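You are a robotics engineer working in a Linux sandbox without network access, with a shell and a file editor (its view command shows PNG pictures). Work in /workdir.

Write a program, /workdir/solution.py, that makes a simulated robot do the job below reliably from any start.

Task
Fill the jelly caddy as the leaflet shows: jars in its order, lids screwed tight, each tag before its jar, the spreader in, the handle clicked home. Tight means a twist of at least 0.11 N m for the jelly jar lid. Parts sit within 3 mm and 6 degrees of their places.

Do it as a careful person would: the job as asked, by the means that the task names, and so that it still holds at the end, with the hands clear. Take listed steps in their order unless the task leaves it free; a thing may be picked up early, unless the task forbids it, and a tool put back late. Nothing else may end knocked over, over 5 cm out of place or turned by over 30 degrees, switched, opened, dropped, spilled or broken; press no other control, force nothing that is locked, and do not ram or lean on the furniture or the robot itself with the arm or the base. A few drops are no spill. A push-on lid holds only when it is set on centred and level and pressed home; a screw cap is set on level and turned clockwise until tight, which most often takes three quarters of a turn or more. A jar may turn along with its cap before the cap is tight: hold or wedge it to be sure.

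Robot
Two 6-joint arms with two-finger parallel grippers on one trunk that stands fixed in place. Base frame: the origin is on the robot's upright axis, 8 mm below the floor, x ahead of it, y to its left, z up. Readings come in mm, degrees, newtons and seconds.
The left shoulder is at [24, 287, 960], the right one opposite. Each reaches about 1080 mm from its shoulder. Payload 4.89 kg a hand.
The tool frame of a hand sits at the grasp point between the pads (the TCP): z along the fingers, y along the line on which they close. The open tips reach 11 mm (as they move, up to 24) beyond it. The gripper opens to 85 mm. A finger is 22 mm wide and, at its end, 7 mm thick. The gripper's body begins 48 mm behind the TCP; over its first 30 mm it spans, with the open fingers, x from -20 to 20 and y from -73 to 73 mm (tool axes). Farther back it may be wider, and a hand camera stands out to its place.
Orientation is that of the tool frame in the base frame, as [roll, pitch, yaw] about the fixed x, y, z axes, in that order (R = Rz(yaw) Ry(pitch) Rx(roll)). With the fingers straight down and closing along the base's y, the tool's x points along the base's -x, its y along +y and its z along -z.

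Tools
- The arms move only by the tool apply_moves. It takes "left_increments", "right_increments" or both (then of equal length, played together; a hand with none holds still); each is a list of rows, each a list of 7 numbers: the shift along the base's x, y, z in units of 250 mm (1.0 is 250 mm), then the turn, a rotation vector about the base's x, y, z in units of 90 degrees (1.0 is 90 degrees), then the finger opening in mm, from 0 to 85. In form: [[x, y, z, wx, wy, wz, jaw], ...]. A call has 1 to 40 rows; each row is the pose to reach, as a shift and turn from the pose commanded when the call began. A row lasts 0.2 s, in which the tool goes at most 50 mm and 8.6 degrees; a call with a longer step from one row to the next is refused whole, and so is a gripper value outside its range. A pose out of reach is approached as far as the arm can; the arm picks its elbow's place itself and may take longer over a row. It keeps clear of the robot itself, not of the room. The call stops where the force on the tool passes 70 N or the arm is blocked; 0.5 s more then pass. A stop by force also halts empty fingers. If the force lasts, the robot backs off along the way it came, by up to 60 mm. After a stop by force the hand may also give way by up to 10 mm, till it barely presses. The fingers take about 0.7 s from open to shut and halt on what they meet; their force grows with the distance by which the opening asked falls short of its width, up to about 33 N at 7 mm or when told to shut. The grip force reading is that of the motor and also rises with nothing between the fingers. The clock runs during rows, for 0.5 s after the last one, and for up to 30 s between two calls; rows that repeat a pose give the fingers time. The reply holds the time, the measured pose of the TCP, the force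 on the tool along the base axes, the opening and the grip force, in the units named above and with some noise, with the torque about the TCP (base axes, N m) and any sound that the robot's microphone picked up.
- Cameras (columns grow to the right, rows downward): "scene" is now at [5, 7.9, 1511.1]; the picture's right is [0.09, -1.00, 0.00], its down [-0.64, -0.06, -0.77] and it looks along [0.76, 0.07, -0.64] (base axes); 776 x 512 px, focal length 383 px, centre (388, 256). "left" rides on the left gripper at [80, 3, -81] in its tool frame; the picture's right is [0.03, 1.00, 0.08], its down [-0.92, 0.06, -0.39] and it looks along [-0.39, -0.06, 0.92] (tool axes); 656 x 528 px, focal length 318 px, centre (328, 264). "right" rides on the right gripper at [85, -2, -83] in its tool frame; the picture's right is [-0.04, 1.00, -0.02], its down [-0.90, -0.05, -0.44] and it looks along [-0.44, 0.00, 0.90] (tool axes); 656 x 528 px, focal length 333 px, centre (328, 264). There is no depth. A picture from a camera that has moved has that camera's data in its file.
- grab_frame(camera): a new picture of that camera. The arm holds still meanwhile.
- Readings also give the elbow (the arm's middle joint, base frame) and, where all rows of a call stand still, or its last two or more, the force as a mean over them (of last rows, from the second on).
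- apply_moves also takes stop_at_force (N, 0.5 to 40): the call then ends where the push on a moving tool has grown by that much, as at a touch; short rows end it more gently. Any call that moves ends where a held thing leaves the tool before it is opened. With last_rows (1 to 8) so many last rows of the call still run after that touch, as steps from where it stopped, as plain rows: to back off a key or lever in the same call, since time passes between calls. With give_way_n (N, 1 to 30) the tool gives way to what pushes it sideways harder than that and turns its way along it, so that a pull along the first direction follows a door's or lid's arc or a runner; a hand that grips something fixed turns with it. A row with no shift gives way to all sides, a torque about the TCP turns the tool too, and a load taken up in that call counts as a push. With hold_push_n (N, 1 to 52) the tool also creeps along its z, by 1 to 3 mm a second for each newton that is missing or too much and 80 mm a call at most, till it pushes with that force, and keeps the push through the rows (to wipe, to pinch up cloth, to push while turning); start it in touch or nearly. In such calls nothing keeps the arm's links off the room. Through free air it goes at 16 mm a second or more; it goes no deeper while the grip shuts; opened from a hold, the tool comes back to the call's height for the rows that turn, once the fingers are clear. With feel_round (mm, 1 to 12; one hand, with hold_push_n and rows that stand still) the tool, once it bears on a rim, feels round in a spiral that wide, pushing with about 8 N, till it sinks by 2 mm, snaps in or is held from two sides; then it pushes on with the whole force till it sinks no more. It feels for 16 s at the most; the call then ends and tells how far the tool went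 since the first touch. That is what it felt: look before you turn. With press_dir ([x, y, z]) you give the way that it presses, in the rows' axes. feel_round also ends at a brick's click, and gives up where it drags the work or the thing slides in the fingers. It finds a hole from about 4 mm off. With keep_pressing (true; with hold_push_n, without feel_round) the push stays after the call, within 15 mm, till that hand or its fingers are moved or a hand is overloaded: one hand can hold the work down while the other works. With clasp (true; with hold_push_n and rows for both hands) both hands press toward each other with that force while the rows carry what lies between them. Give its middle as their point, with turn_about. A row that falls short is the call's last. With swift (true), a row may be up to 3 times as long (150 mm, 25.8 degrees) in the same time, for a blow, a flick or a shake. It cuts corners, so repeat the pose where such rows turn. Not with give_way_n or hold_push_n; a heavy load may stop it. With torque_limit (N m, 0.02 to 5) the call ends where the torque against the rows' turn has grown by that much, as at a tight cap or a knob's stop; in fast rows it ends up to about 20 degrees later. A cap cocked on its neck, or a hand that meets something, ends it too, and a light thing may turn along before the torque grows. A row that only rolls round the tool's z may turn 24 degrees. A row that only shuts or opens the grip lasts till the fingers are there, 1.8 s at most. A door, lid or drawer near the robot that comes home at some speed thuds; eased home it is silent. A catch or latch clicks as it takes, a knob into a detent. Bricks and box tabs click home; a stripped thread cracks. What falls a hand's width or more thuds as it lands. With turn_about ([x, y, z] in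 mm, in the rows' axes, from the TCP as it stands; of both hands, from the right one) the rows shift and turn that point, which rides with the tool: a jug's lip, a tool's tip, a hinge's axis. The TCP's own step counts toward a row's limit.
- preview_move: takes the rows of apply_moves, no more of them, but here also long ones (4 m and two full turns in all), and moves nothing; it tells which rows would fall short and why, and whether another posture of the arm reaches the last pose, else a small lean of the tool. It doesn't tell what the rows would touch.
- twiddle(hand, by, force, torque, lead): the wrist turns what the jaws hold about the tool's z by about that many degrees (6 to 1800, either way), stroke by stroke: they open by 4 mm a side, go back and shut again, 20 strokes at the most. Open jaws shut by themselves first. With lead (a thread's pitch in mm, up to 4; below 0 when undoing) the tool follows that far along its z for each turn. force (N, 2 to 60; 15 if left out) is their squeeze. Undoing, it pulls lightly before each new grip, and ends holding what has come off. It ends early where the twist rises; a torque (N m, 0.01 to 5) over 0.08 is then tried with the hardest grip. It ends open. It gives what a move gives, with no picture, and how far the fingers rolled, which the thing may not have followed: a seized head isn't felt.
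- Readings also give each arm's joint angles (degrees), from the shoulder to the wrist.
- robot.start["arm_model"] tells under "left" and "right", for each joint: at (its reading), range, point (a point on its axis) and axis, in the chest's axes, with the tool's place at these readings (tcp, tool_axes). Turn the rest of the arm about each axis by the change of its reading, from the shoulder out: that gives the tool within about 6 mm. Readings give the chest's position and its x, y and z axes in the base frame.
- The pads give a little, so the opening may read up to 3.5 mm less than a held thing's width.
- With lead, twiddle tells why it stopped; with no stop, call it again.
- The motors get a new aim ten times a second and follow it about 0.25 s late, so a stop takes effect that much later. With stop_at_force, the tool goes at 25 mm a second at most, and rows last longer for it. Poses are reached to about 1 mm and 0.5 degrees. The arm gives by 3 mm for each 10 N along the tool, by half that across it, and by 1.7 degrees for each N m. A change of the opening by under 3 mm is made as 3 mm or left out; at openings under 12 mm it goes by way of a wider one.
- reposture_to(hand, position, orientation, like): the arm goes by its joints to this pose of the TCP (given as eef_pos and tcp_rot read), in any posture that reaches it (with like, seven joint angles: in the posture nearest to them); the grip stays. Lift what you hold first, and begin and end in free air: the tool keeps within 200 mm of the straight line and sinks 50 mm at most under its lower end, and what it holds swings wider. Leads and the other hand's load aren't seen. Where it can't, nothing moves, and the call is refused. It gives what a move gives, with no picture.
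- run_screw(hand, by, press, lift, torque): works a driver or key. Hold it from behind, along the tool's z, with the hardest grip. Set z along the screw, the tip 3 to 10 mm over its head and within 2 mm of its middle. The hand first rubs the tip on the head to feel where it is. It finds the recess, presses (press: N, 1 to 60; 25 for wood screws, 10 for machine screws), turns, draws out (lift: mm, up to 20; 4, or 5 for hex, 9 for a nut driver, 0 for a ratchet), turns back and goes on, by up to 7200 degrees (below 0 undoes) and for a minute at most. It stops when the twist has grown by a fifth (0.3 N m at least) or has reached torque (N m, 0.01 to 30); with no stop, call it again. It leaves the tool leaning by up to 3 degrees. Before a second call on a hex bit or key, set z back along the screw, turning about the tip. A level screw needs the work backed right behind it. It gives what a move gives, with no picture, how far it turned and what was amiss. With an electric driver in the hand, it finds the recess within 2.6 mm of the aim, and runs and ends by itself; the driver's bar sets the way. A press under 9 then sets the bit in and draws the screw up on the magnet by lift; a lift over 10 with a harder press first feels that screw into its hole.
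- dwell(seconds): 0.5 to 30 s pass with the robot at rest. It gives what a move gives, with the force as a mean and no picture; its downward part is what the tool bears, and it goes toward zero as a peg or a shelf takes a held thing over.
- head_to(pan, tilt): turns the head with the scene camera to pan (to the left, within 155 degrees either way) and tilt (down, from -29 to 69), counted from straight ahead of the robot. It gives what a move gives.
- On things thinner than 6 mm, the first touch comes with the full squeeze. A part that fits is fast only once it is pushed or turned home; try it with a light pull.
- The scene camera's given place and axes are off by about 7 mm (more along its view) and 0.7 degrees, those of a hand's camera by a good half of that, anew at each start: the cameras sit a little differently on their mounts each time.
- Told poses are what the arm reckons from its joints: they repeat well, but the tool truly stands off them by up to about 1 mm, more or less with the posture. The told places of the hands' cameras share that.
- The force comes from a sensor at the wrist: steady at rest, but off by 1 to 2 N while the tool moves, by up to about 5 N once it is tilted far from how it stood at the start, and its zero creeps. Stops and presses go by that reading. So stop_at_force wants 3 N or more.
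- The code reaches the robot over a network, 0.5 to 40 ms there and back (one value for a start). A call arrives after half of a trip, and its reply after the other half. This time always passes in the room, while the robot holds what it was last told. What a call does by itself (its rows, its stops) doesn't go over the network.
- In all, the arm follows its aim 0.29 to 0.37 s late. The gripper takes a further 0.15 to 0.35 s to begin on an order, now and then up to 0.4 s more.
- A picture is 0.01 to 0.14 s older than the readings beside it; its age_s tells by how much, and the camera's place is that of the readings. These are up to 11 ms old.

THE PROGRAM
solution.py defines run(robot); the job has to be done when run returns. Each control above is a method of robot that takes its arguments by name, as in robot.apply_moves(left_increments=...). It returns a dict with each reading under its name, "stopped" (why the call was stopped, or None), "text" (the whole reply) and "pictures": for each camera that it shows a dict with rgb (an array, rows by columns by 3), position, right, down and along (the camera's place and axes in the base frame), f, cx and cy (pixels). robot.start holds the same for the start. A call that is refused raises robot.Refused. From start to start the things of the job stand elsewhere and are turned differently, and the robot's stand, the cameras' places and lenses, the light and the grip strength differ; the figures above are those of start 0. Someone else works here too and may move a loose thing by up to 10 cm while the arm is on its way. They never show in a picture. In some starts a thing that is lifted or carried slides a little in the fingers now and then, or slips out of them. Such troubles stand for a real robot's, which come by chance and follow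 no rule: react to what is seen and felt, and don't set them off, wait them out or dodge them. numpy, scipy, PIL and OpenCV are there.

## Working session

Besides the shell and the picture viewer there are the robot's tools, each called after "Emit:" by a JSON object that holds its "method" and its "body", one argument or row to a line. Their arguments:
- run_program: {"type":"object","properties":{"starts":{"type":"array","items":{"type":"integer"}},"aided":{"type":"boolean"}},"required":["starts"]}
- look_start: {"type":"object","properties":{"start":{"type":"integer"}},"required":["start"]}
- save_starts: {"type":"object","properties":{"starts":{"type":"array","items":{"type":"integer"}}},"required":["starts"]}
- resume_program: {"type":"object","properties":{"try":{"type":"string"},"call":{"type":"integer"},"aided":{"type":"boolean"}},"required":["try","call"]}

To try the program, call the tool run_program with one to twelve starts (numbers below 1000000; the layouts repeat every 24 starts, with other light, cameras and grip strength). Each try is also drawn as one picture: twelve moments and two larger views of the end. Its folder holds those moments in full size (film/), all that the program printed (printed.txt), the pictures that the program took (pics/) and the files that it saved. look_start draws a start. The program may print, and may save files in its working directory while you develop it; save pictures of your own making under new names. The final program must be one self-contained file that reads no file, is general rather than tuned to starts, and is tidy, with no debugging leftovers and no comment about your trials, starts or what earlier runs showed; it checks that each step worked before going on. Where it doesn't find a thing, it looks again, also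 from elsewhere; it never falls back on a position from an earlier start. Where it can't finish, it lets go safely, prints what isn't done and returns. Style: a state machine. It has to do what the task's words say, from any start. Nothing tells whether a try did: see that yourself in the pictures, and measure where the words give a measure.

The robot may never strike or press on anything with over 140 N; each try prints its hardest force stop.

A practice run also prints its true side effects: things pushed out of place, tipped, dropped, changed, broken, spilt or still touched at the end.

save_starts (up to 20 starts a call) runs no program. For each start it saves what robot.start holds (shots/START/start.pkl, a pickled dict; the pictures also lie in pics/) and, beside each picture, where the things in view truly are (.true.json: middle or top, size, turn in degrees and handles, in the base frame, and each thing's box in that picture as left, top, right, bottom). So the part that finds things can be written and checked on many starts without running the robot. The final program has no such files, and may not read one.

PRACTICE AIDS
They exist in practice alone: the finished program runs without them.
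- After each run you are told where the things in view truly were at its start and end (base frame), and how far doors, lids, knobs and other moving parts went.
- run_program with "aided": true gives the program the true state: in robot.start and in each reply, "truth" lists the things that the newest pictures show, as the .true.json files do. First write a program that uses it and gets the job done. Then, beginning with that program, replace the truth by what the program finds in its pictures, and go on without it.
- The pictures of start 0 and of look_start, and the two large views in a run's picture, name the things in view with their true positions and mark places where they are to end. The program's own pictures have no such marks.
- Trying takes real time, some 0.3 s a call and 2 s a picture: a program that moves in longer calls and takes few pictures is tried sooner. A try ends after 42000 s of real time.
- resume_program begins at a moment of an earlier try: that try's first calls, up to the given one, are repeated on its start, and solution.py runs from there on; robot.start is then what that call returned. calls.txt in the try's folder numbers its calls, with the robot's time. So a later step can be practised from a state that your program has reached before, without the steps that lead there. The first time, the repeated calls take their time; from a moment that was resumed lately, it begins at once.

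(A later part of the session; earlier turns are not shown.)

View /workdir/v/a.png

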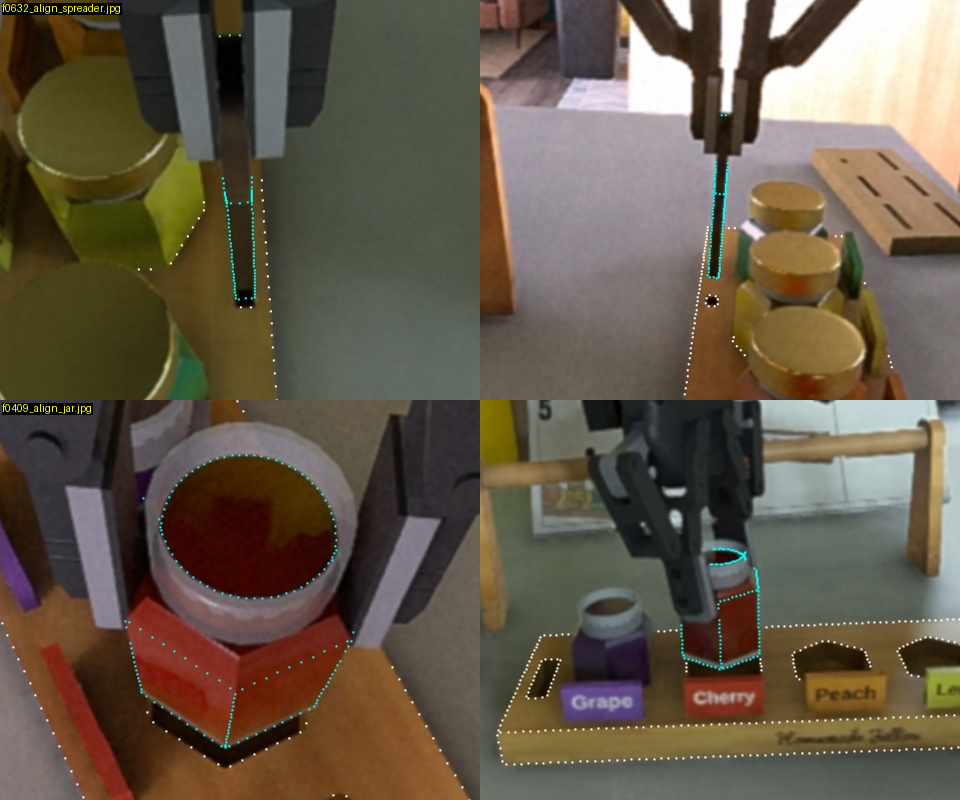

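```bash
cd /workdir && wc -l src/*.py dev/*.py && cat src/10_geometry.py src/20_parts.py
```

```text
   141 src/10_geometry.py
   220 src/20_parts.py
   180 src/30_vision.py
    48 src/35_calibration.py
    95 src/40_search.py
   162 src/45_bench.py
   139 src/50_arm.py
   211 src/60_planner.py
   352 src/70_job.py
    77 dev/base.py
     4 dev/build.py
    63 dev/cal0.py
     8 dev/ed.py
    19 dev/exp.py
    15 dev/sheet.py
     7 dev/show.py
  1548 dev/sol.py
    22 dev/spy.py
    23 dev/t1.py
    13 dev/t10.py
    15 dev/t11.py
     8 dev/t12.py
    11 dev/t13.py
     2 dev/t14.py
    15 dev/t15.py
    15 dev/t2.py
    21 dev/t3.py
    12 dev/t4.py
    39 dev/t5.py
    10 dev/t6.py
    15 dev/t7.py
    15 dev/t8.py
    18 dev/t9.py
    70 dev/tools.py
    12 dev/truth.py
    54 dev/watch.py
  3679 total
"""Fill the jelly caddy as its leaflet shows: tags, jars, lids, spreader, handle.

Lengths are in mm, angles in degrees and poses are 4 x 4 matrices in the base frame.
"""
from dataclasses import dataclass, field
from enum import Enum, auto
from functools import lru_cache
from itertools import product

import cv2
import numpy as np
from scipy.ndimage import gaussian_filter1d, maximum_filter1d
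from scipy.optimize import least_squares
from scipy.spatial import ConvexHull
from scipy.spatial.distance import cdist
from scipy.spatial.transform import Rotation

UP = np.array([0.0, 0.0, 1.0])


class Trouble(Exception):
    """A step did not work."""


# ---------------------------------------------------------------- geometry

def shift(x=0.0, y=0.0, z=0.0):
    pose = np.eye(4)
    pose[:3, 3] = x, y, z
    return pose


def turn(x=0.0, y=0.0, z=0.0):
    pose = np.eye(4)
    pose[:3, :3] = cv2.Rodrigues(np.radians([x, y, z]))[0]
    return pose


def twist(step):
    return shift(*step[:3]) @ turn(*step[3:6])


def untwist(pose):
    return np.r_[pose[:3, 3], Rotation.from_matrix(pose[:3, :3]).as_rotvec(degrees=True)]


def inverse(pose):
    return np.linalg.inv(pose)


def carry(pose, points):
    return np.asarray(points, float) @ pose[:3, :3].T + pose[:3, 3]


def unit(vectors):
    return vectors / np.maximum(np.linalg.norm(vectors, axis=-1, keepdims=True), 1e-9)


def yaw_of(pose):
    return float(np.degrees(np.arctan2(pose[1, 0], pose[0, 0])))


def lean_of(pose):
    return float(np.degrees(np.arccos(np.clip(pose[2, 2], -1, 1))))


def apart(a, b):
    """The distance and the angle between two poses."""
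    step = untwist(inverse(a) @ b)
    return np.linalg.norm(step[:3]), np.linalg.norm(step[3:])


def rectangle(half_x, half_y, x=0.0, y=0.0):
    return np.array([[-1, -1], [1, -1], [1, 1], [-1, 1]]) * [half_x, half_y] + [x, y]


def polygon(radius, corners, x=0.0, y=0.0):
    angles = (np.arange(corners) + 0.5) * 2 * np.pi / corners
    return radius * np.c_[np.cos(angles), np.sin(angles)] + [x, y]


def at_height(outline, z):
    return np.c_[outline, np.full(len(outline), z)]


def spaced(a, b, gap):
    """Points along a line, about a gap apart and short of its ends."""
    count = max(1, round(np.linalg.norm(b - a) / gap))
    return a + (b - a) * ((np.arange(count) + 0.5) / count)[:, None]


class Solid:
    """A convex body, given by its corners."""

    def __init__(self, corners):
        self.corners = np.asarray(corners, float)
        self.hull = ConvexHull(self.corners)
        self.planes = np.unique(self.hull.equations.round(5) + 0.0, axis=0)

    def heights(self, points):
        return points @ self.planes[:, :3].T + self.planes[:, 3]

    def distance(self, points):
        return self.heights(points).max(axis=1)

    def hides(self, points, eye, grow):
        """Which of the points the body, grown a little, hides from the eye."""
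        near, far = self.heights(points) - grow, self.heights(eye) - grow
        cut = near / np.where(near == far, 1e-9, near - far)
        enters = np.where(near > far, cut, 0).max(axis=1)
        leaves = np.where(near < far, cut, 1).min(axis=1)
        return enters < leaves

    def edges(self):
        """Each edge's two ends and the normals of the faces that meet in it."""
        hull = self.hull
        for face, neighbours in enumerate(hull.neighbors):
            for k, other in enumerate(neighbours):
                first, second = hull.equations[[face, other], :3]
                if other > face and first @ second < 0.99999:
                    yield *self.corners[np.delete(hull.simplices[face], k)], first, second

    def skin(self, gap):
        """Points all over the surface, about a gap apart."""
        points = []
        for a, b, c in self.corners[self.hull.simplices]:
            count = int(np.linalg.norm([a - b, b - c, c - a], axis=1).max() / gap) + 2
            u, v = np.mgrid[0:1:count * 1j, 0:1:count * 1j].reshape(2, -1, 1)
            points.append((a + u * (b - a) + v * (c - a))[(u + v)[:, 0] < 1.001])
        points = np.concatenate([self.corners, *points])
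        return points[np.unique(np.round(points / gap), axis=0, return_index=True)[1]]


def prism(outline, low, high, axes="xyz"):
    """An outline drawn out from low to high; axes names its two axes and then the third."""
    corners = np.r_[at_height(outline, low), at_height(outline, high)]
    return Solid(corners[:, [axes.index(axis) for axis in "xyz"]])


def box(xs, ys, zs):
    return Solid(list(product(xs, ys, zs)))


# ---------------------------------------------------------------- the parts of the kit
# Sizes are nominal; the kit's own scale is measured on the caddy. Each part's origin is
# the middle of its foot.

HUES = {"grape": 90, "cherry": 165, "peach": 192, "lemon": 216, "mint": 280}
PITCH = 65.0
CADDY_HALF, CADDY_TOP, CADDY_FLOOR = (186.4, 47.8), 21.0, 8.0
POCKET_Y, SLOT_Y, MORTISE_X, SPREADER_HOLE = 2.9, -38.2, 173.0, (97.5, 40.2)
HOLDER_HALF, HOLDER_TOP, HOLDER_FLOOR = (90.5, 40.5), 15.8, 6.0
HOLDER_SLOTS = [(x, y) for y in (-21.7, 21.7) for x in (-57.2, 0.0, 57.2)]
TAG_LENGTH, TAG_THICKNESS, TAG_TOP = 42.0, 4.9, 34.3
JAR_FLATS, JAR_CORNERS, JAR_SHOULDER, JAR_TOP = 44.0, 50.8, 43.5, 61.0
NECK_RADIUS, JELLY_RADIUS, JELLY_TOP = 18.5, 15.5, 56.0
LID_RADIUS, LID_TOP, LID_DROP, THREAD_PITCH = 20.6, 11.4, 4.2, 4.0
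SPREADER_THICKNESS, SPREADER_TOP = 5.6, 87.2
BAR_RADIUS, BAR_HEIGHT, HANDLE_TOP = 8.5, 114.0, 129.5
LEAFLET_HALF, LEAFLET_LENGTH, LEAFLET_FACE = 211.0, 304.0, shift(z=2.5) @ turn(x=60)
DRAWN_TAGS = np.linspace((-85.5, 205, 0), (-25.5, 197, 0), 5)
DRAWN_JARS = np.linspace((19, 204, 0), (79, 195.5, 0), 5)


def marking(outline, height, dark=False, facing=0):
    """Lines on a level face; with facing, only those that face toward (1) or from (-1) the eye."""
    ring = at_height(outline, height)
    lines = []
    for a, b in zip(ring, np.roll(ring, -1, axis=0)):
        normal = facing * np.cross(unit(b - a), UP) if facing else UP
        lines.append((a, b, normal, normal, True, dark))
    return lines


class Shape:
    """Convex solids and markings, with the edge points that a camera can see of them.

    Plain solids take up room but show no edge of their own.
    """

    def __init__(self, solids, markings=(), plain=(), gap=2.5):
        self.solids = [*solids, *plain]
        lines = [(*edge, edge[2] @ edge[3] < 0.7, False) for s in solids for edge in s.edges()]
        lines += [line for group in markings for line in group]
        rows = np.array([[*point, *unit(b - a), *first, *second, sharp, dark]
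                         for a, b, first, second, sharp, dark in lines
                         for point in spaced(a, b, gap)])
        self.points, self.tangents, self.first, self.second = np.split(rows[:, :12], 4, axis=1)
        self.sharp, self.dark = rows[:, 12] > 0, rows[:, 13] > 0
        self.corners = np.concatenate([solid.corners for solid in self.solids])
        self.middle = (self.corners.min(axis=0) + self.corners.max(axis=0)) / 2
        self.radius = np.linalg.norm(self.corners - self.middle, axis=1).max()
        self.skin = np.concatenate([solid.skin(6) for solid in self.solids])

    def shown(self, eye):
        """Which edge points show from an eye that is given in the shape's own frame."""
        sight = unit(eye - self.points)
        first, second = (sight * self.first).sum(axis=1), (sight * self.second).sum(axis=1)
        shown = (first * second < 0) | (self.sharp & (first > 0) & (second > 0))
        bodily = (self.first != self.second).any(axis=1)
        for solid in self.solids:
            shown[shown & bodily] = ~solid.hides(self.points[shown & bodily], eye, -0.05)
        return shown & (bodily | (sight[:, 2] > 0) | (self.first[:, 2] > 0))


def caddy_shape():
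    holes = [polygon(26.0, 6, PITCH * k, POCKET_Y) for k in range(-2, 3)]
    holes += [rectangle(21.3, 2.7, PITCH * k, SLOT_Y) for k in range(-2, 3)]
    holes += [rectangle(6.0, 19.2, side * MORTISE_X) for side in (-1, 1)]
    holes += [rectangle(5.0, 3.1, *SPREADER_HOLE)]
    return Shape([prism(rectangle(*CADDY_HALF), 0, CADDY_TOP)],
                 [marking(hole, CADDY_TOP, dark=True) for hole in holes], gap=4)


def holder_shape():
    return Shape([prism(rectangle(*HOLDER_HALF), 0, HOLDER_TOP)], gap=4)


def tag_shape():
    return Shape([prism(rectangle(TAG_LENGTH / 2, TAG_THICKNESS / 2), 0, TAG_TOP)], gap=1.6)


def jar_shape():
    mouth = polygon(JELLY_RADIUS, 72)
    return Shape([prism(polygon(JAR_CORNERS / 2, 6), 1, JAR_SHOULDER)],
                 [marking(mouth, JAR_TOP, facing=1), marking(mouth, JELLY_TOP, facing=-1)],
                 [prism(polygon(NECK_RADIUS, 16), JAR_SHOULDER, JAR_TOP)])


def lid_shape():
    return Shape([prism(polygon(LID_RADIUS, 60), 0, LID_TOP)])


def mirrored(half):
    return np.r_[half, np.array(half)[::-1] * [-1, 1]]


def spreader_shape():
    half = SPREADER_THICKNESS / 2
    blade = mirrored([(4.7, 49), (10.4, 62), (11.2, 80), (8, 85.3), (3, SPREADER_TOP)])
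    return Shape([prism(rectangle(4.7, half), 0, 49), prism(blade, -half, half, "xzy")], gap=1.8)


def handle_shape():
    post = mirrored([(18.3, 0), (19.1, 13), (13.4, 117), (11.6, 123), (6.7, 128), (1, HANDLE_TOP)])
    solids = [prism(post, x - 5.5, x + 5.5, "yzx") for x in (-MORTISE_X, MORTISE_X)]
    bar = prism(polygon(BAR_RADIUS, 24, 0, BAR_HEIGHT), 5.5 - MORTISE_X, MORTISE_X - 5.5, "yzx")
    return Shape([*solids, bar], gap=4)


def leaflet_shape():
    sheet = at_height(rectangle(LEAFLET_HALF, LEAFLET_LENGTH / 2, 0, LEAFLET_LENGTH / 2), 0)
    board = Solid(carry(LEAFLET_FACE, np.r_[sheet, sheet - UP]))
    rules = [[(x, 8, 0), (x, 273, 0)] for x in np.linspace(-201, 201, 5)]
    rules += [[(-201, y, 0), (201, y, 0)] for y in np.linspace(8, 273, 3)]
    normal = LEAFLET_FACE[:3, 2]
    return Shape([board], [[(*carry(LEAFLET_FACE, rule), normal, normal, True, False)
                            for rule in rules]], gap=10)


@dataclass(frozen=True)
class Kind:
    shape: Shape
    count: int = 1
    symmetry: int = 360  # the least turn after which it is the same
    level: float = 0.0  # the height of the outline by which it is searched
    seats: tuple = ()  # where its foot comes to rest in the caddy, before any fastening
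    depth: float = CADDY_TOP - CADDY_FLOOR  # how far it sinks into its seat


def row_of_seats(y, z):
    return tuple((PITCH * k, y, z) for k in range(-2, 3))


KINDS = {
    "leaflet": Kind(leaflet_shape()),
    "caddy": Kind(caddy_shape(), 1, 360, CADDY_TOP),
    "holder": Kind(holder_shape(), 1, 180, HOLDER_TOP),
    "spreader": Kind(spreader_shape(), 1, 180, SPREADER_TOP - 2, ((*SPREADER_HOLE, CADDY_FLOOR),)),
    "tag": Kind(tag_shape(), 5, 180, TAG_TOP, row_of_seats(SLOT_Y, CADDY_FLOOR)),
    "handle": Kind(handle_shape(), 1, 180, BAR_HEIGHT, ((0, 0, CADDY_FLOOR),)),
    "jar": Kind(jar_shape(), 5, 60, JELLY_TOP + 2, row_of_seats(POCKET_Y, CADDY_FLOOR)),
    "lid": Kind(lid_shape(), 5, 20, LID_TOP - 1,
                row_of_seats(POCKET_Y, CADDY_FLOOR + JAR_TOP - LID_DROP), LID_DROP),
}


@dataclass(eq=False)
class Thing:
    kind: str
    pose: np.ndarray
    scale: float = 1.0
    flavour: str = ""
    tint: np.ndarray = None
    guests: list = field(default_factory=list)  # what stands in it and moves with it

    def __str__(self):
        return f"the {self.flavour} {self.kind}".replace("  ", " ")

    @property
    def shape(self):
        return KINDS[self.kind].shape

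    @property
    def middle(self):
        return self.outward(self.shape.middle)

    @property
    def skin(self):
        return self.outward(self.shape.skin)

    def outward(self, points):
        return carry(self.pose, np.asarray(points) * self.scale)

    def inward(self, points):
        return (points - self.pose[:3, 3]) @ self.pose[:3, :3] / self.scale

    def distance(self, points):
        return np.min([solid.distance(self.inward(points)) for solid in self.shape.solids], axis=0)

    def frame(self, x=0.0, y=0.0, z=0.0):
        """The pose of a spot on the thing, given in nominal sizes."""
        return self.pose @ shift(*(np.array([x, y, z]) * self.scale))

    def at(self, pose):
        return Thing(self.kind, pose, self.scale, self.flavour)

    def move_to(self, pose):
        for guest in self.guests:
            guest.pose = pose @ inverse(self.pose) @ guest.pose
        self.pose = pose


# ---------------------------------------------------------------- the hand's own shape

def tip_length(opening):
    """How far the finger tips reach beyond the TCP."""
    return 10.8 + 0.945 * (np.sqrt(57.15 ** 2 - (opening / 2 - 4.9) ** 2) - 43.0)


@lru_cache(maxsize=None)
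def finger_solids(opening):
    half, tip = opening / 2, tip_length(opening)
    elbow = -64 - 0.3 * opening
    solids = [prism(mirrored([(24, -48), (43, -82), (38, -100)]), -19, 19, "yzx")]
    for side in (-1, 1):
        link = np.array([(half + 2, tip - 41), (half + 31, tip - 44), (half + 34, tip - 50),
                         (70, elbow), (66, elbow - 8), (8, -84)]) * [side, 1]
        solids += [box((-11, 11), (side * half, side * (half + 7)), (tip - 8, tip)),
                   box((-11, 11), (side * half, side * (half + 13.5)), (tip - 43, tip - 6)),
                   prism(link, -18, 18, "yzx")]
    return solids


WRIST_SOLIDS = [prism(polygon(43, 8), -300, -96), box((30, 103), (-19, 19), (-128, -80)),
                box((-56, -30), (-19, 19), (-124, -84))]
HAND_SPINE = np.array([(0, 0, -40), (0, 0, -140), (50, 0, -100)])


def lowest(pose, solids):
    return min((solid.corners @ pose[2, :3]).min() for solid in solids) + pose[2, 3]
```

```bash
cd /workdir && cat src/30_vision.py src/35_calibration.py
```

```text
# ---------------------------------------------------------------- pictures

OPPONENT = np.array([[0.35, 0.35, 0.35], [0.71, -0.71, 0.0], [0.41, 0.41, -0.82]], np.float32)


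class View:
    """One picture with its camera.

    mount corrects the told camera pose and is shared by all views of that camera; hands are
    the poses and solids of the grippers that may be in the picture.
    """

    def __init__(self, picture, mount, hands=()):
        self.rgb = cv2.GaussianBlur(picture["rgb"].astype(np.float32), (0, 0), 0.6)
        pixels = self.rgb[::4, ::4].reshape(-1, 3)
        light = pixels.min(axis=1)
        self.grey = np.median(chroma(pixels[light >= np.median(light)]), axis=0)
        self.told = np.eye(4)
        axes = np.array([picture["right"], picture["down"], picture["along"]]).T
        self.told[:3, :3] = Rotation.from_matrix(axes).as_matrix()
        self.told[:3, 3] = picture["position"]
        self.focal = picture["f"]
        self.centre = np.array([picture["cx"], picture["cy"]]) - 0.5
        self.size = np.array(self.rgb.shape[1::-1])
        self.mount, self.hands = mount, hands

    @property
    def pose(self):
        return self.told @ self.mount

    @property
    def eye(self):
        return self.pose[:3, 3]

    def project(self, points, pose=None):
        pose = self.pose if pose is None else pose
        local = (points - pose[:3, 3]) @ pose[:3, :3]
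        return self.centre + self.focal * local[..., :2] / np.maximum(local[..., 2:], 5.0)

    def inside(self, pixels, border=3):
        return ((pixels > border) & (pixels < self.size - 1 - border)).all(axis=-1)

    def sees(self, points, others=(), grow=1.0):
        """Which points lie in the picture, hidden neither by the fingers nor by other things."""
        seen, eye = self.inside(self.project(points)), self.eye
        for tool, solids in self.hands:
            local, local_eye = carry(inverse(tool), points), carry(inverse(tool), eye)
            for solid in solids:
                seen[seen] = ~solid.hides(local[seen], local_eye, grow)
        sight = unit(points - eye)
        for other in others:
            passing = np.linalg.norm(np.cross(sight, other.middle - eye), axis=1)
            near = seen & (passing < 1.1 * other.shape.radius + 3)
            for solid in other.shape.solids if near.any() else ():
                seen[near] &= ~solid.hides(other.inward(points[near]), other.inward(eye), grow)
        return seen

    def colours(self, points):
        return sample(self.rgb, self.project(points))

    def tints(self, points):
        return chroma(self.colours(points)) - self.grey


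def chroma(rgb):
    return np.log(rgb + 12) @ OPPONENT[1:].T


def sample(image, pixels):
    """The image's values at an array of pixel positions."""
    flat = pixels.reshape(-1, 2).astype(np.float32)
    padded = np.resize(flat, (len(flat) // 1024 + 1, 1024, 2))
    values = cv2.remap(image, padded, None, cv2.INTER_LINEAR, borderMode=cv2.BORDER_REPLICATE)
    channels = image.shape[2:]
    return values.reshape(-1, *channels)[:len(flat)].reshape(*pixels.shape[:-1], *channels)


class Trace:
    """The contrast across a thing's edges in one view, to a reach (pixels) on either side."""

    STEP = 0.5

    def __init__(self, thing, view, reach, others=(), grow=1.0):
        shape, others = thing.shape, [other for other in others if other is not thing]
        chosen = shape.shown(thing.inward(view.eye))
        chosen[chosen] = view.sees(thing.outward(shape.points[chosen]), others, grow)
        self.view, self.local = view, shape.points[chosen]
        self.points = thing.outward(self.local)
        self.pixels = view.project(self.points)
        along = view.project(thing.outward(self.local + 0.1 * shape.tangents[chosen])) - self.pixels
        depth = (self.points - view.eye) @ view.pose[:3, 2]
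        self.weight = np.minimum(np.linalg.norm(along, axis=1) * depth / (0.07 * view.focal), 1)
        along = unit(along)
        self.across = along[:, ::-1] * [-1, 1]
        count = int(reach / self.STEP)
        self.offsets = np.arange(-count, count + 1) * self.STEP
        wide = np.arange(-count - 2, count + 3)[:, None] * self.STEP
        lines = self.pixels[:, None] + wide * self.across[:, None]
        colour = sum(sample(view.rgb, lines + k * along[:, None]) for k in (-1.3, 0, 1.3)) / 3
        change = (colour[:, 4:] - colour[:, :-4]) @ OPPONENT.T
        change[shape.dark[chosen, None] & (change[..., 0] < 0)] = 0
        light = gaussian_filter1d(colour.max(axis=2), 12, axis=1, mode="nearest")[:, 2:-2]
        self.contrast = np.linalg.norm(change, axis=2) / (light + 25)

    def slopes(self, frame):
        """Pixels that each point moves across its edge for a unit of each twist in a frame."""
        local = carry(inverse(frame), self.points)
        moved = [self.view.project(carry(frame @ twist(step), local)) for step in np.eye(6) * 0.01]
        return ((np.array(moved) - self.pixels) * self.across).sum(axis=2).T * 100

    def peaks(self, spread):
        """The offset of the likeliest edge at each point, and how clear it is (0 to 1)."""
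        before, here, after = self.contrast[:, :-2], self.contrast[:, 1:-1], self.contrast[:, 2:]
        nearness = np.exp(-0.5 * (self.offsets[1:-1] / spread) ** 2)
        merit = np.sqrt(here) * nearness * ((here >= before) & (here > after))
        best = np.arange(len(here)), merit.argmax(axis=1)
        bend = np.minimum(before[best] - 2 * here[best] + after[best], -1e-9)
        fine = np.clip(0.5 * (before[best] - after[best]) / bend, -0.5, 0.5) * self.STEP
        return self.offsets[1:-1][best[1]] + fine, clarity(here[best]) * (merit[best] > 0)


def clarity(contrast):
    return contrast ** 2 / (contrast ** 2 + 0.06 ** 2)


def best_step(traces, frame, scope):
    """Search the twists within a scope for the one that lays most edges on contrast."""
    slopes = np.concatenate([trace.slopes(frame) for trace in traces]) / Trace.STEP
    merit = np.concatenate([trace.weight[:, None] * trace.contrast / (trace.contrast + 0.12)
                            for trace in traces])
    thin = len(merit) // 500 + 1
    slopes, merit = slopes[::thin], np.pad(merit[::thin], ((0, 0), (1, 1)))
    rows, last = np.arange(len(merit)), merit.shape[1] - 1
    dice = np.random.default_rng(0)
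    steps = np.r_[np.zeros((1, 6)), dice.uniform(-1, 1, (3000, 6))]
    width = 0.8 * len(steps) ** (-1 / np.count_nonzero(scope))
    span = np.sqrt(((slopes * scope) ** 2).sum(axis=1).mean())
    for _ in range(7):
        slack = 0.5 * width * span
        soft = gaussian_filter1d(maximum_filter1d(merit, int(slack) * 2 + 1), max(slack / 2, 0.5))
        columns = np.clip(np.rint((steps * scope) @ slopes.T + last / 2), 0, last).astype(int)
        scores = soft[rows, columns].mean(axis=1) * (1 - 0.02 * (steps ** 2).sum(axis=1))
        elite = steps[np.argsort(-scores)[:25]]
        steps = np.r_[elite, np.repeat(elite, 40, axis=0) + dice.normal(0, width, (1000, 6))]
        steps, width = np.clip(steps, -1, 1) * (scope > 0), width * 0.62
    return elite[0] * scope


def fit(thing, views, scope, others=(), frame=None, grow=1.0):
    """Lay a thing's edges on the pictures, and tell what share of them is borne out.

    scope bounds the shifts and turns, in a frame that is upright at the thing unless given.
    """
    scope = np.array(scope, float)
    frame = shift(*thing.middle) if frame is None else frame
    nearest = min(np.linalg.norm(view.eye - thing.middle) for view in views)
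    travel = np.linalg.norm(scope[:3]) + np.radians(scope[3:].max()) * thing.shape.radius
    reach = np.clip(travel * views[0].focal / nearest, 4, 70)
    traces = [Trace(part, view, reach, others, grow)
              for part in (thing, *thing.guests) for view in views]
    if sum(len(trace.points) for trace in traces) < 15:
        return 0.0
    step, start = best_step(traces, frame, scope), inverse(frame) @ thing.pose
    stiffness = np.diag(1 / np.maximum(scope, 1e-3) ** 2)
    for spread in (2.0, 1.4, 1.0, 1.0):
        thing.move_to(frame @ twist(step) @ start)
        traces = [Trace(thing, view, 4, others, grow) for view in views]
        slopes = np.concatenate([trace.slopes(frame @ shift(*step[:3])) for trace in traces])
        offsets, clear = np.concatenate([trace.peaks(spread) for trace in traces], axis=1)
        weight, change = np.concatenate([trace.weight for trace in traces]), np.zeros(6)
        for _ in range(6):
            trust = weight * clear / (1 + ((offsets - slopes @ change) / (0.4 * spread)) ** 2)
            change = np.linalg.solve((slopes.T * trust) @ slopes + stiffness,
                                     (slopes.T * trust) @ offsets - stiffness @ step)
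        step = step + change
    thing.move_to(frame @ twist(step) @ start)
    borne = clear * np.exp(-0.5 * (offsets - slopes @ change) ** 2)
    return float(weight @ borne / (weight.sum() + 5))


class Calibration:
    """Finds how the hand cameras sit, and the caddy's pose and scale, from views of the caddy."""

    # For each camera: the mount's shift and turn, its arm's offset, the bleed of edges (pixels).
    SPREAD = np.array([6, 6, 6, 0.6, 0.6, 0.6, 0.4, 0.4, 0.4, 0.3])

    def __init__(self, caddy, mounts):
        self.caddy, self.mounts = caddy, mounts
        self.values = np.r_[caddy.pose[:3, 3], yaw_of(caddy.pose), 100 * caddy.scale,
                            np.zeros(len(mounts) * len(self.SPREAD))]

    def apply(self, values):
        self.caddy.pose, self.caddy.scale = shift(*values[:3]) @ turn(z=values[3]), values[4] / 100
        cameras = values[5:].reshape(len(self.mounts), -1)
        for mount, camera in zip(self.mounts, cameras):
            mount[:] = twist(camera)
        return cameras

    def errors(self, values, matches):
        cameras = self.apply(values)
        errors = []
        for trace, offsets, clear in matches:
            camera = next(c for c, mount in zip(cameras, self.mounts) if mount is trace.view.mount)
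            moved = trace.view.project(self.caddy.outward(trace.local) + camera[6:9]) - trace.pixels
            errors.append(clear * ((moved * trace.across).sum(axis=1) + camera[9] - offsets))
        errors = np.concatenate(errors)
        return np.r_[errors / (1 + (errors / 0.4) ** 2) ** 0.25, (cameras / self.SPREAD).ravel(),
                     (self.caddy.scale - 1) / 0.03]

    def solve(self, traces):
        matches = [(trace, *trace.peaks(1.5)) for trace in traces]
        self.values = least_squares(self.errors, self.values, args=(matches,), x_scale="jac",
                                    ftol=1e-5).x
        self.apply(self.values)

    def run(self, views):
        """Tells which of the views agree with the outcome."""
        traces = []
        for view in views:
            guess = self.caddy.at(self.caddy.pose)
            if fit(guess, [view], (22, 22, 16, 0.7, 0.7, 2)) > 0.35:
                traces.append(Trace(guess, view, 4))
                self.solve(traces)
        for _ in range(3):
            self.solve([Trace(self.caddy, trace.view, 4) for trace in traces])
        return [fit(self.caddy.at(self.caddy.pose), [view], (0.05, 0.05, 0, 0, 0, 0)) for view in views]
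```

```bash
cd /workdir && cat src/40_search.py src/45_bench.py
```

```text
# ---------------------------------------------------------------- finding things

class Plan:
    """The edges that several views agree on in a level plane, over an area (low, high)."""

    def __init__(self, views, area, z, cell, known):
        self.low, self.cell = np.array(area[0], float), cell
        size = np.ceil((area[1] - self.low) / cell / 4).astype(int) * 4
        cells = np.moveaxis(np.indices(size), 0, 2) * cell + self.low
        points = np.dstack([cells, np.full(size, z)])
        total, count = np.zeros(size, complex), np.zeros(size)
        for view in views:
            seen = view.sees(points[2::4, 2::4].reshape(-1, 3), known, grow=3)
            seen = np.kron(seen.reshape(size // 4), np.ones((4, 4)))
            colour = cv2.GaussianBlur(view.colours(points), (0, 0), 0.7)
            along_x, along_y = np.gradient(chroma(colour), axis=(0, 1))
            doubled = ((along_x + 1j * along_y) ** 2).sum(axis=2)
            total += seen * doubled / (np.abs(doubled) + 0.04 ** 2)
            count += seen
        self.field = (total / (count + 1.5)).astype(np.complex64)

    def match(self, points, tangents):
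        """How well an outline fits with its origin at each cell."""
        cells = np.rint(points[:, :2] / self.cell).astype(int)
        half = np.abs(cells).max(axis=0)
        kernel = np.zeros(2 * half + 1, np.complex64)
        np.add.at(kernel, tuple((cells + half).T), -(tangents[:, 0] + 1j * tangents[:, 1]) ** 2)
        return sum(cv2.filter2D(part(self.field), -1, part(kernel), borderType=cv2.BORDER_CONSTANT)
                   for part in (np.real, np.imag)) / len(points)


def candidates(thing, views, area, level, count, known):
    """The likeliest poses of a thing, by its edges at a level.

    The thing is given over the origin, resting as it is looked for.
    """
    shape = thing.shape
    points, tangents = thing.outward(shape.points), shape.tangents @ thing.pose[:3, :3].T
    chosen = (shape.shown(thing.inward(1e4 * UP)) & (np.abs(points[:, 2] - level) < 4)
              & (np.abs(tangents[:, 2]) < 0.3))
    points, tangents = points[chosen], tangents[chosen]
    plan = Plan(views, area, level, 3.0 if shape.radius > 60 else 2.0, known)
    round_outline = np.ptp(np.linalg.norm(points[:, :2], axis=1)) < 1
    best, yaws = np.full(plan.field.shape, -1.0), np.zeros(plan.field.shape)
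    for yaw in np.arange(0, 180, 180 if round_outline else 100 * plan.cell / shape.radius):
        score = plan.match(carry(turn(z=yaw), points), carry(turn(z=yaw), tangents))
        yaws[score > best] = yaw
        best = np.maximum(best, score)
    peaks = np.argwhere(best == cv2.dilate(best, np.ones((13, 13))))
    peaks = peaks[np.argsort(-best[tuple(peaks.T)])[:count]]
    return [shift(*(plan.low + plan.cell * peak)) @ turn(z=yaws[tuple(peak)]) @ thing.pose
            for peak in peaks if best[tuple(peak)] > 0.5 * best.max() or best[tuple(peak)] > 0.19]


def tint_of(thing, views, others):
    """The colour of a thing's sides."""
    body = thing.shape.solids[0]
    skin = body.skin(4)
    normals = body.planes[body.heights(skin).argmax(axis=1), :3]
    points = thing.outward(0.8 * skin + 0.2 * body.corners.mean(axis=0))
    others = [other for other in others if other is not thing]
    tints = [np.zeros((1, 2))]
    for view in views:
        facing = (unit(thing.inward(view.eye) - skin) * normals)[:, :2].sum(axis=1) > 0.3
        tints.append(view.tints(points)[facing & view.sees(points, others)])
    return np.median(np.concatenate(tints), axis=0)


def hue_of(tint):
    """An angle that rises from blue over violet, red and yellow to green."""
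    return (np.degrees(np.arctan2(tint[..., 1], tint[..., 0])) + 135) % 360


def flavours_of(tints):
    """The flavours of five things by their colours, or None if these are not one of each."""
    hues = hue_of(np.array(tints))
    if len(hues) != len(HUES) or np.abs(np.sort(hues) - list(HUES.values())).max() > 45:
        return None
    if np.diff(np.sort(hues)).min() < 7:
        return None
    return [list(HUES)[rank] for rank in hues.argsort().argsort()]


def read_row(leaflet, view, row):
    """The flavours of a row of five parts that is drawn on the leaflet."""
    shifts = at_height(np.mgrid[-8:9, -8:9].reshape(2, -1).T, 0)
    points = leaflet.outward(carry(LEAFLET_FACE, shifts[:, None] + row))
    if not view.sees(points.reshape(-1, 3)).all():
        return None
    paper = np.median(view.tints(leaflet.outward(carry(LEAFLET_FACE, row - [0, 45, 0]))), axis=0)
    patch = at_height(rectangle(2, 1.2), 0) @ (leaflet.pose @ LEAFLET_FACE)[:3, :3].T
    tints = np.mean([view.tints(points + step) for step in patch], axis=0) - paper
    return flavours_of(max(tints, key=lambda five: np.linalg.det(np.cov(five.T))))


# ---------------------------------------------------------------- what stands where

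WORK_AREA = np.array([(430, -850), (1270, 850)])
USUAL_TABLE_HEIGHT = 730.0
GOOD_FIT = 0.45


def best_of(thing, poses, views, scopes, others=()):
    """Fit a thing from several poses and leave it at the best; tells how good that is."""
    outcomes = [(0.0, thing.pose)]
    for pose in poses:
        thing.move_to(pose)
        support = [fit(thing, views, scope, others) for scope in scopes][-1]
        outcomes.append((support, thing.pose))
    support, pose = max(outcomes, key=lambda outcome: outcome[0])
    thing.move_to(pose)
    return support


def closest_views(thing, views, count=6):
    views = sorted(views, key=lambda view: (not view.sees(thing.middle[None])[0],
                                            np.linalg.norm(view.eye - thing.middle)))
    return views[:count]


@dataclass(eq=False)
class Seat:
    """A part's place in the caddy."""

    kind: str
    spot: tuple
    flavour: str
    fastened: bool

    def __str__(self):
        return f"the {self.flavour} {self.kind}".replace("  ", " ")

    def takes(self, thing):
        return thing.kind == self.kind and thing.flavour in ("", self.flavour)


class Bench:
    """What is known of the table and the things on it."""

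    def __init__(self, caddy, leaflet):
        self.caddy, self.leaflet = caddy, leaflet
        self.table, self.scale = caddy.pose[2, 3], caddy.scale
        self.things = [caddy, leaflet]
        self.clutter = np.zeros((0, 3))
        self.ground = np.zeros((0, 2))  # spots that have borne a thing

    def all(self, *kinds):
        return [thing for thing in self.things if thing.kind in kinds]

    def missing(self):
        return [kind for kind in KINDS if len(self.all(kind)) < KINDS[kind].count]

    def remove(self, thing):
        self.things = [other for other in self.things if other is not thing]
        for host in self.things:
            host.guests = [guest for guest in host.guests if guest is not thing]

    def add(self, thing):
        self.remove(thing)
        for host in self.all("caddy", "holder"):
            if host.distance(at_height(thing.pose[None, :2, 3], self.table + 5))[0] < 0:
                host.guests.append(thing)
        self.things.append(thing)

    def occupant(self, seat):
        """The right part, if it stands in a seat."""
        for thing in filter(seat.takes, self.caddy.guests):
            off = self.caddy.inward(thing.pose[:3, 3]) - seat.spot
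            if np.hypot(*off[:2]) < 3 and off[2] < 7 and lean_of(thing.pose) < 8:
                return thing
        return None

    def track(self, thing, views, scope):
        """Bring a thing's pose up to date; tells whether it is still about where it was."""
        before = thing.pose
        if fit(thing, closest_views(thing, views), scope, self.things) > GOOD_FIT:
            return True
        thing.move_to(before)
        return False

    def take_stock(self, views):
        """Check all known things against views of the whole table, and search for the rest."""
        if not self.track(self.caddy, views, (6, 6, 0, 0, 0, 2)):
            self.find_caddy(views)
        for thing in self.all(*KINDS.keys() - {"caddy", "leaflet"}):
            if not self.track(thing, views, (4, 4, 0, 0, 0, 4)):
                self.remove(thing)
        for kind in self.missing():
            self.admit(kind, self.sockets(kind), views, (3, 3, 0, 2, 2, 3))
            if kind in self.missing():
                self.search(kind, views)
        for kind in ("tag", "jar"):
            self.tell_flavours(self.all(kind), views)
        if not self.missing():
            corners = np.concatenate([thing.outward(thing.shape.corners) for thing in self.things])
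            self.ground = np.r_[self.ground, corners[corners[:, 2] < self.table + 5, :2]]
            self.find_clutter(views)

    def tell_flavours(self, parts, views):
        new = [part for part in parts if not part.flavour]
        for part in new:
            part.tint = tint_of(part, closest_views(part, views, 8), self.things)
        for part, flavour in zip(parts, flavours_of([part.tint for part in parts]) or ()):
            part.flavour = flavour
        for part in new:
            if not part.flavour:
                self.remove(part)

    def find_caddy(self, views):
        sought = self.caddy.at(shift(z=self.table))
        poses = candidates(sought, views, WORK_AREA, self.table + CADDY_TOP * self.scale, 3, [])
        poses += [pose @ turn(z=180) for pose in poses]
        if best_of(self.caddy, poses, views, [(8, 8, 0, 0, 0, 2)], self.caddy.guests) < GOOD_FIT:
            raise Trouble("the caddy is not to be seen")

    def sockets(self, kind):
        """The poses in which the caddy and the tag holder can hold a kind of part."""
        holders = self.all("holder") if kind in ("tag", "spreader") else []
        return ([self.caddy.frame(*spot) for spot in KINDS[kind].seats]
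                + [holder.frame(*slot, HOLDER_FLOOR) for holder in holders for slot in HOLDER_SLOTS])

    def search(self, kind, views):
        sought = Thing(kind, shift(z=self.table), self.scale)
        level = self.table + KINDS[kind].level * self.scale
        poses = candidates(sought, views, WORK_AREA, level, KINDS[kind].count + 5, self.things)
        scope = {"handle": (50, 6, 0, 0, 0, 2), "jar": (5, 5, 0, 0, 0, 30)}
        self.admit(kind, poses, views, scope.get(kind, (6, 6, 0, 0, 0, 4)))

    def admit(self, kind, poses, views, scope):
        """Take in those guesses of a kind of part that the views bear out best."""
        guesses = [Thing(kind, pose, self.scale) for pose in poses]

        def support(guess):
            return fit(guess, closest_views(guess, views), scope, self.things,
                       guess.frame(*guess.shape.middle))

        for guess in sorted(guesses, key=support, reverse=True):
            if (kind in self.missing() and support(guess) > GOOD_FIT
                    and all(other.distance(guess.middle[None])[0] > 0 for other in self.things)):
                self.add(guess)

    def find_clutter(self, views):
        """Dark things that are no part of the kit: what looks dark from all sides."""
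        low, high = self.ground.min(axis=0) - 150, self.ground.max(axis=0) + 150
        spots = np.mgrid[low[0]:high[0]:8, low[1]:high[1]:8].reshape(2, -1).T
        greys = [np.percentile(view.rgb, 60) for view in views]
        layers = []
        for height in range(15, 150, 10):
            points = at_height(spots, self.table + height)
            seen = np.array([view.sees(points, self.things, 4) for view in views])
            dark = np.array([view.colours(points).max(axis=1) < 0.55 * grey
                             for view, grey in zip(views, greys)])
            layers.append(points[(dark | ~seen).all(axis=0) & (seen.sum(axis=0) > 1)])
            spots = layers[-1][:, :2]
        self.clutter = np.concatenate(layers)
```

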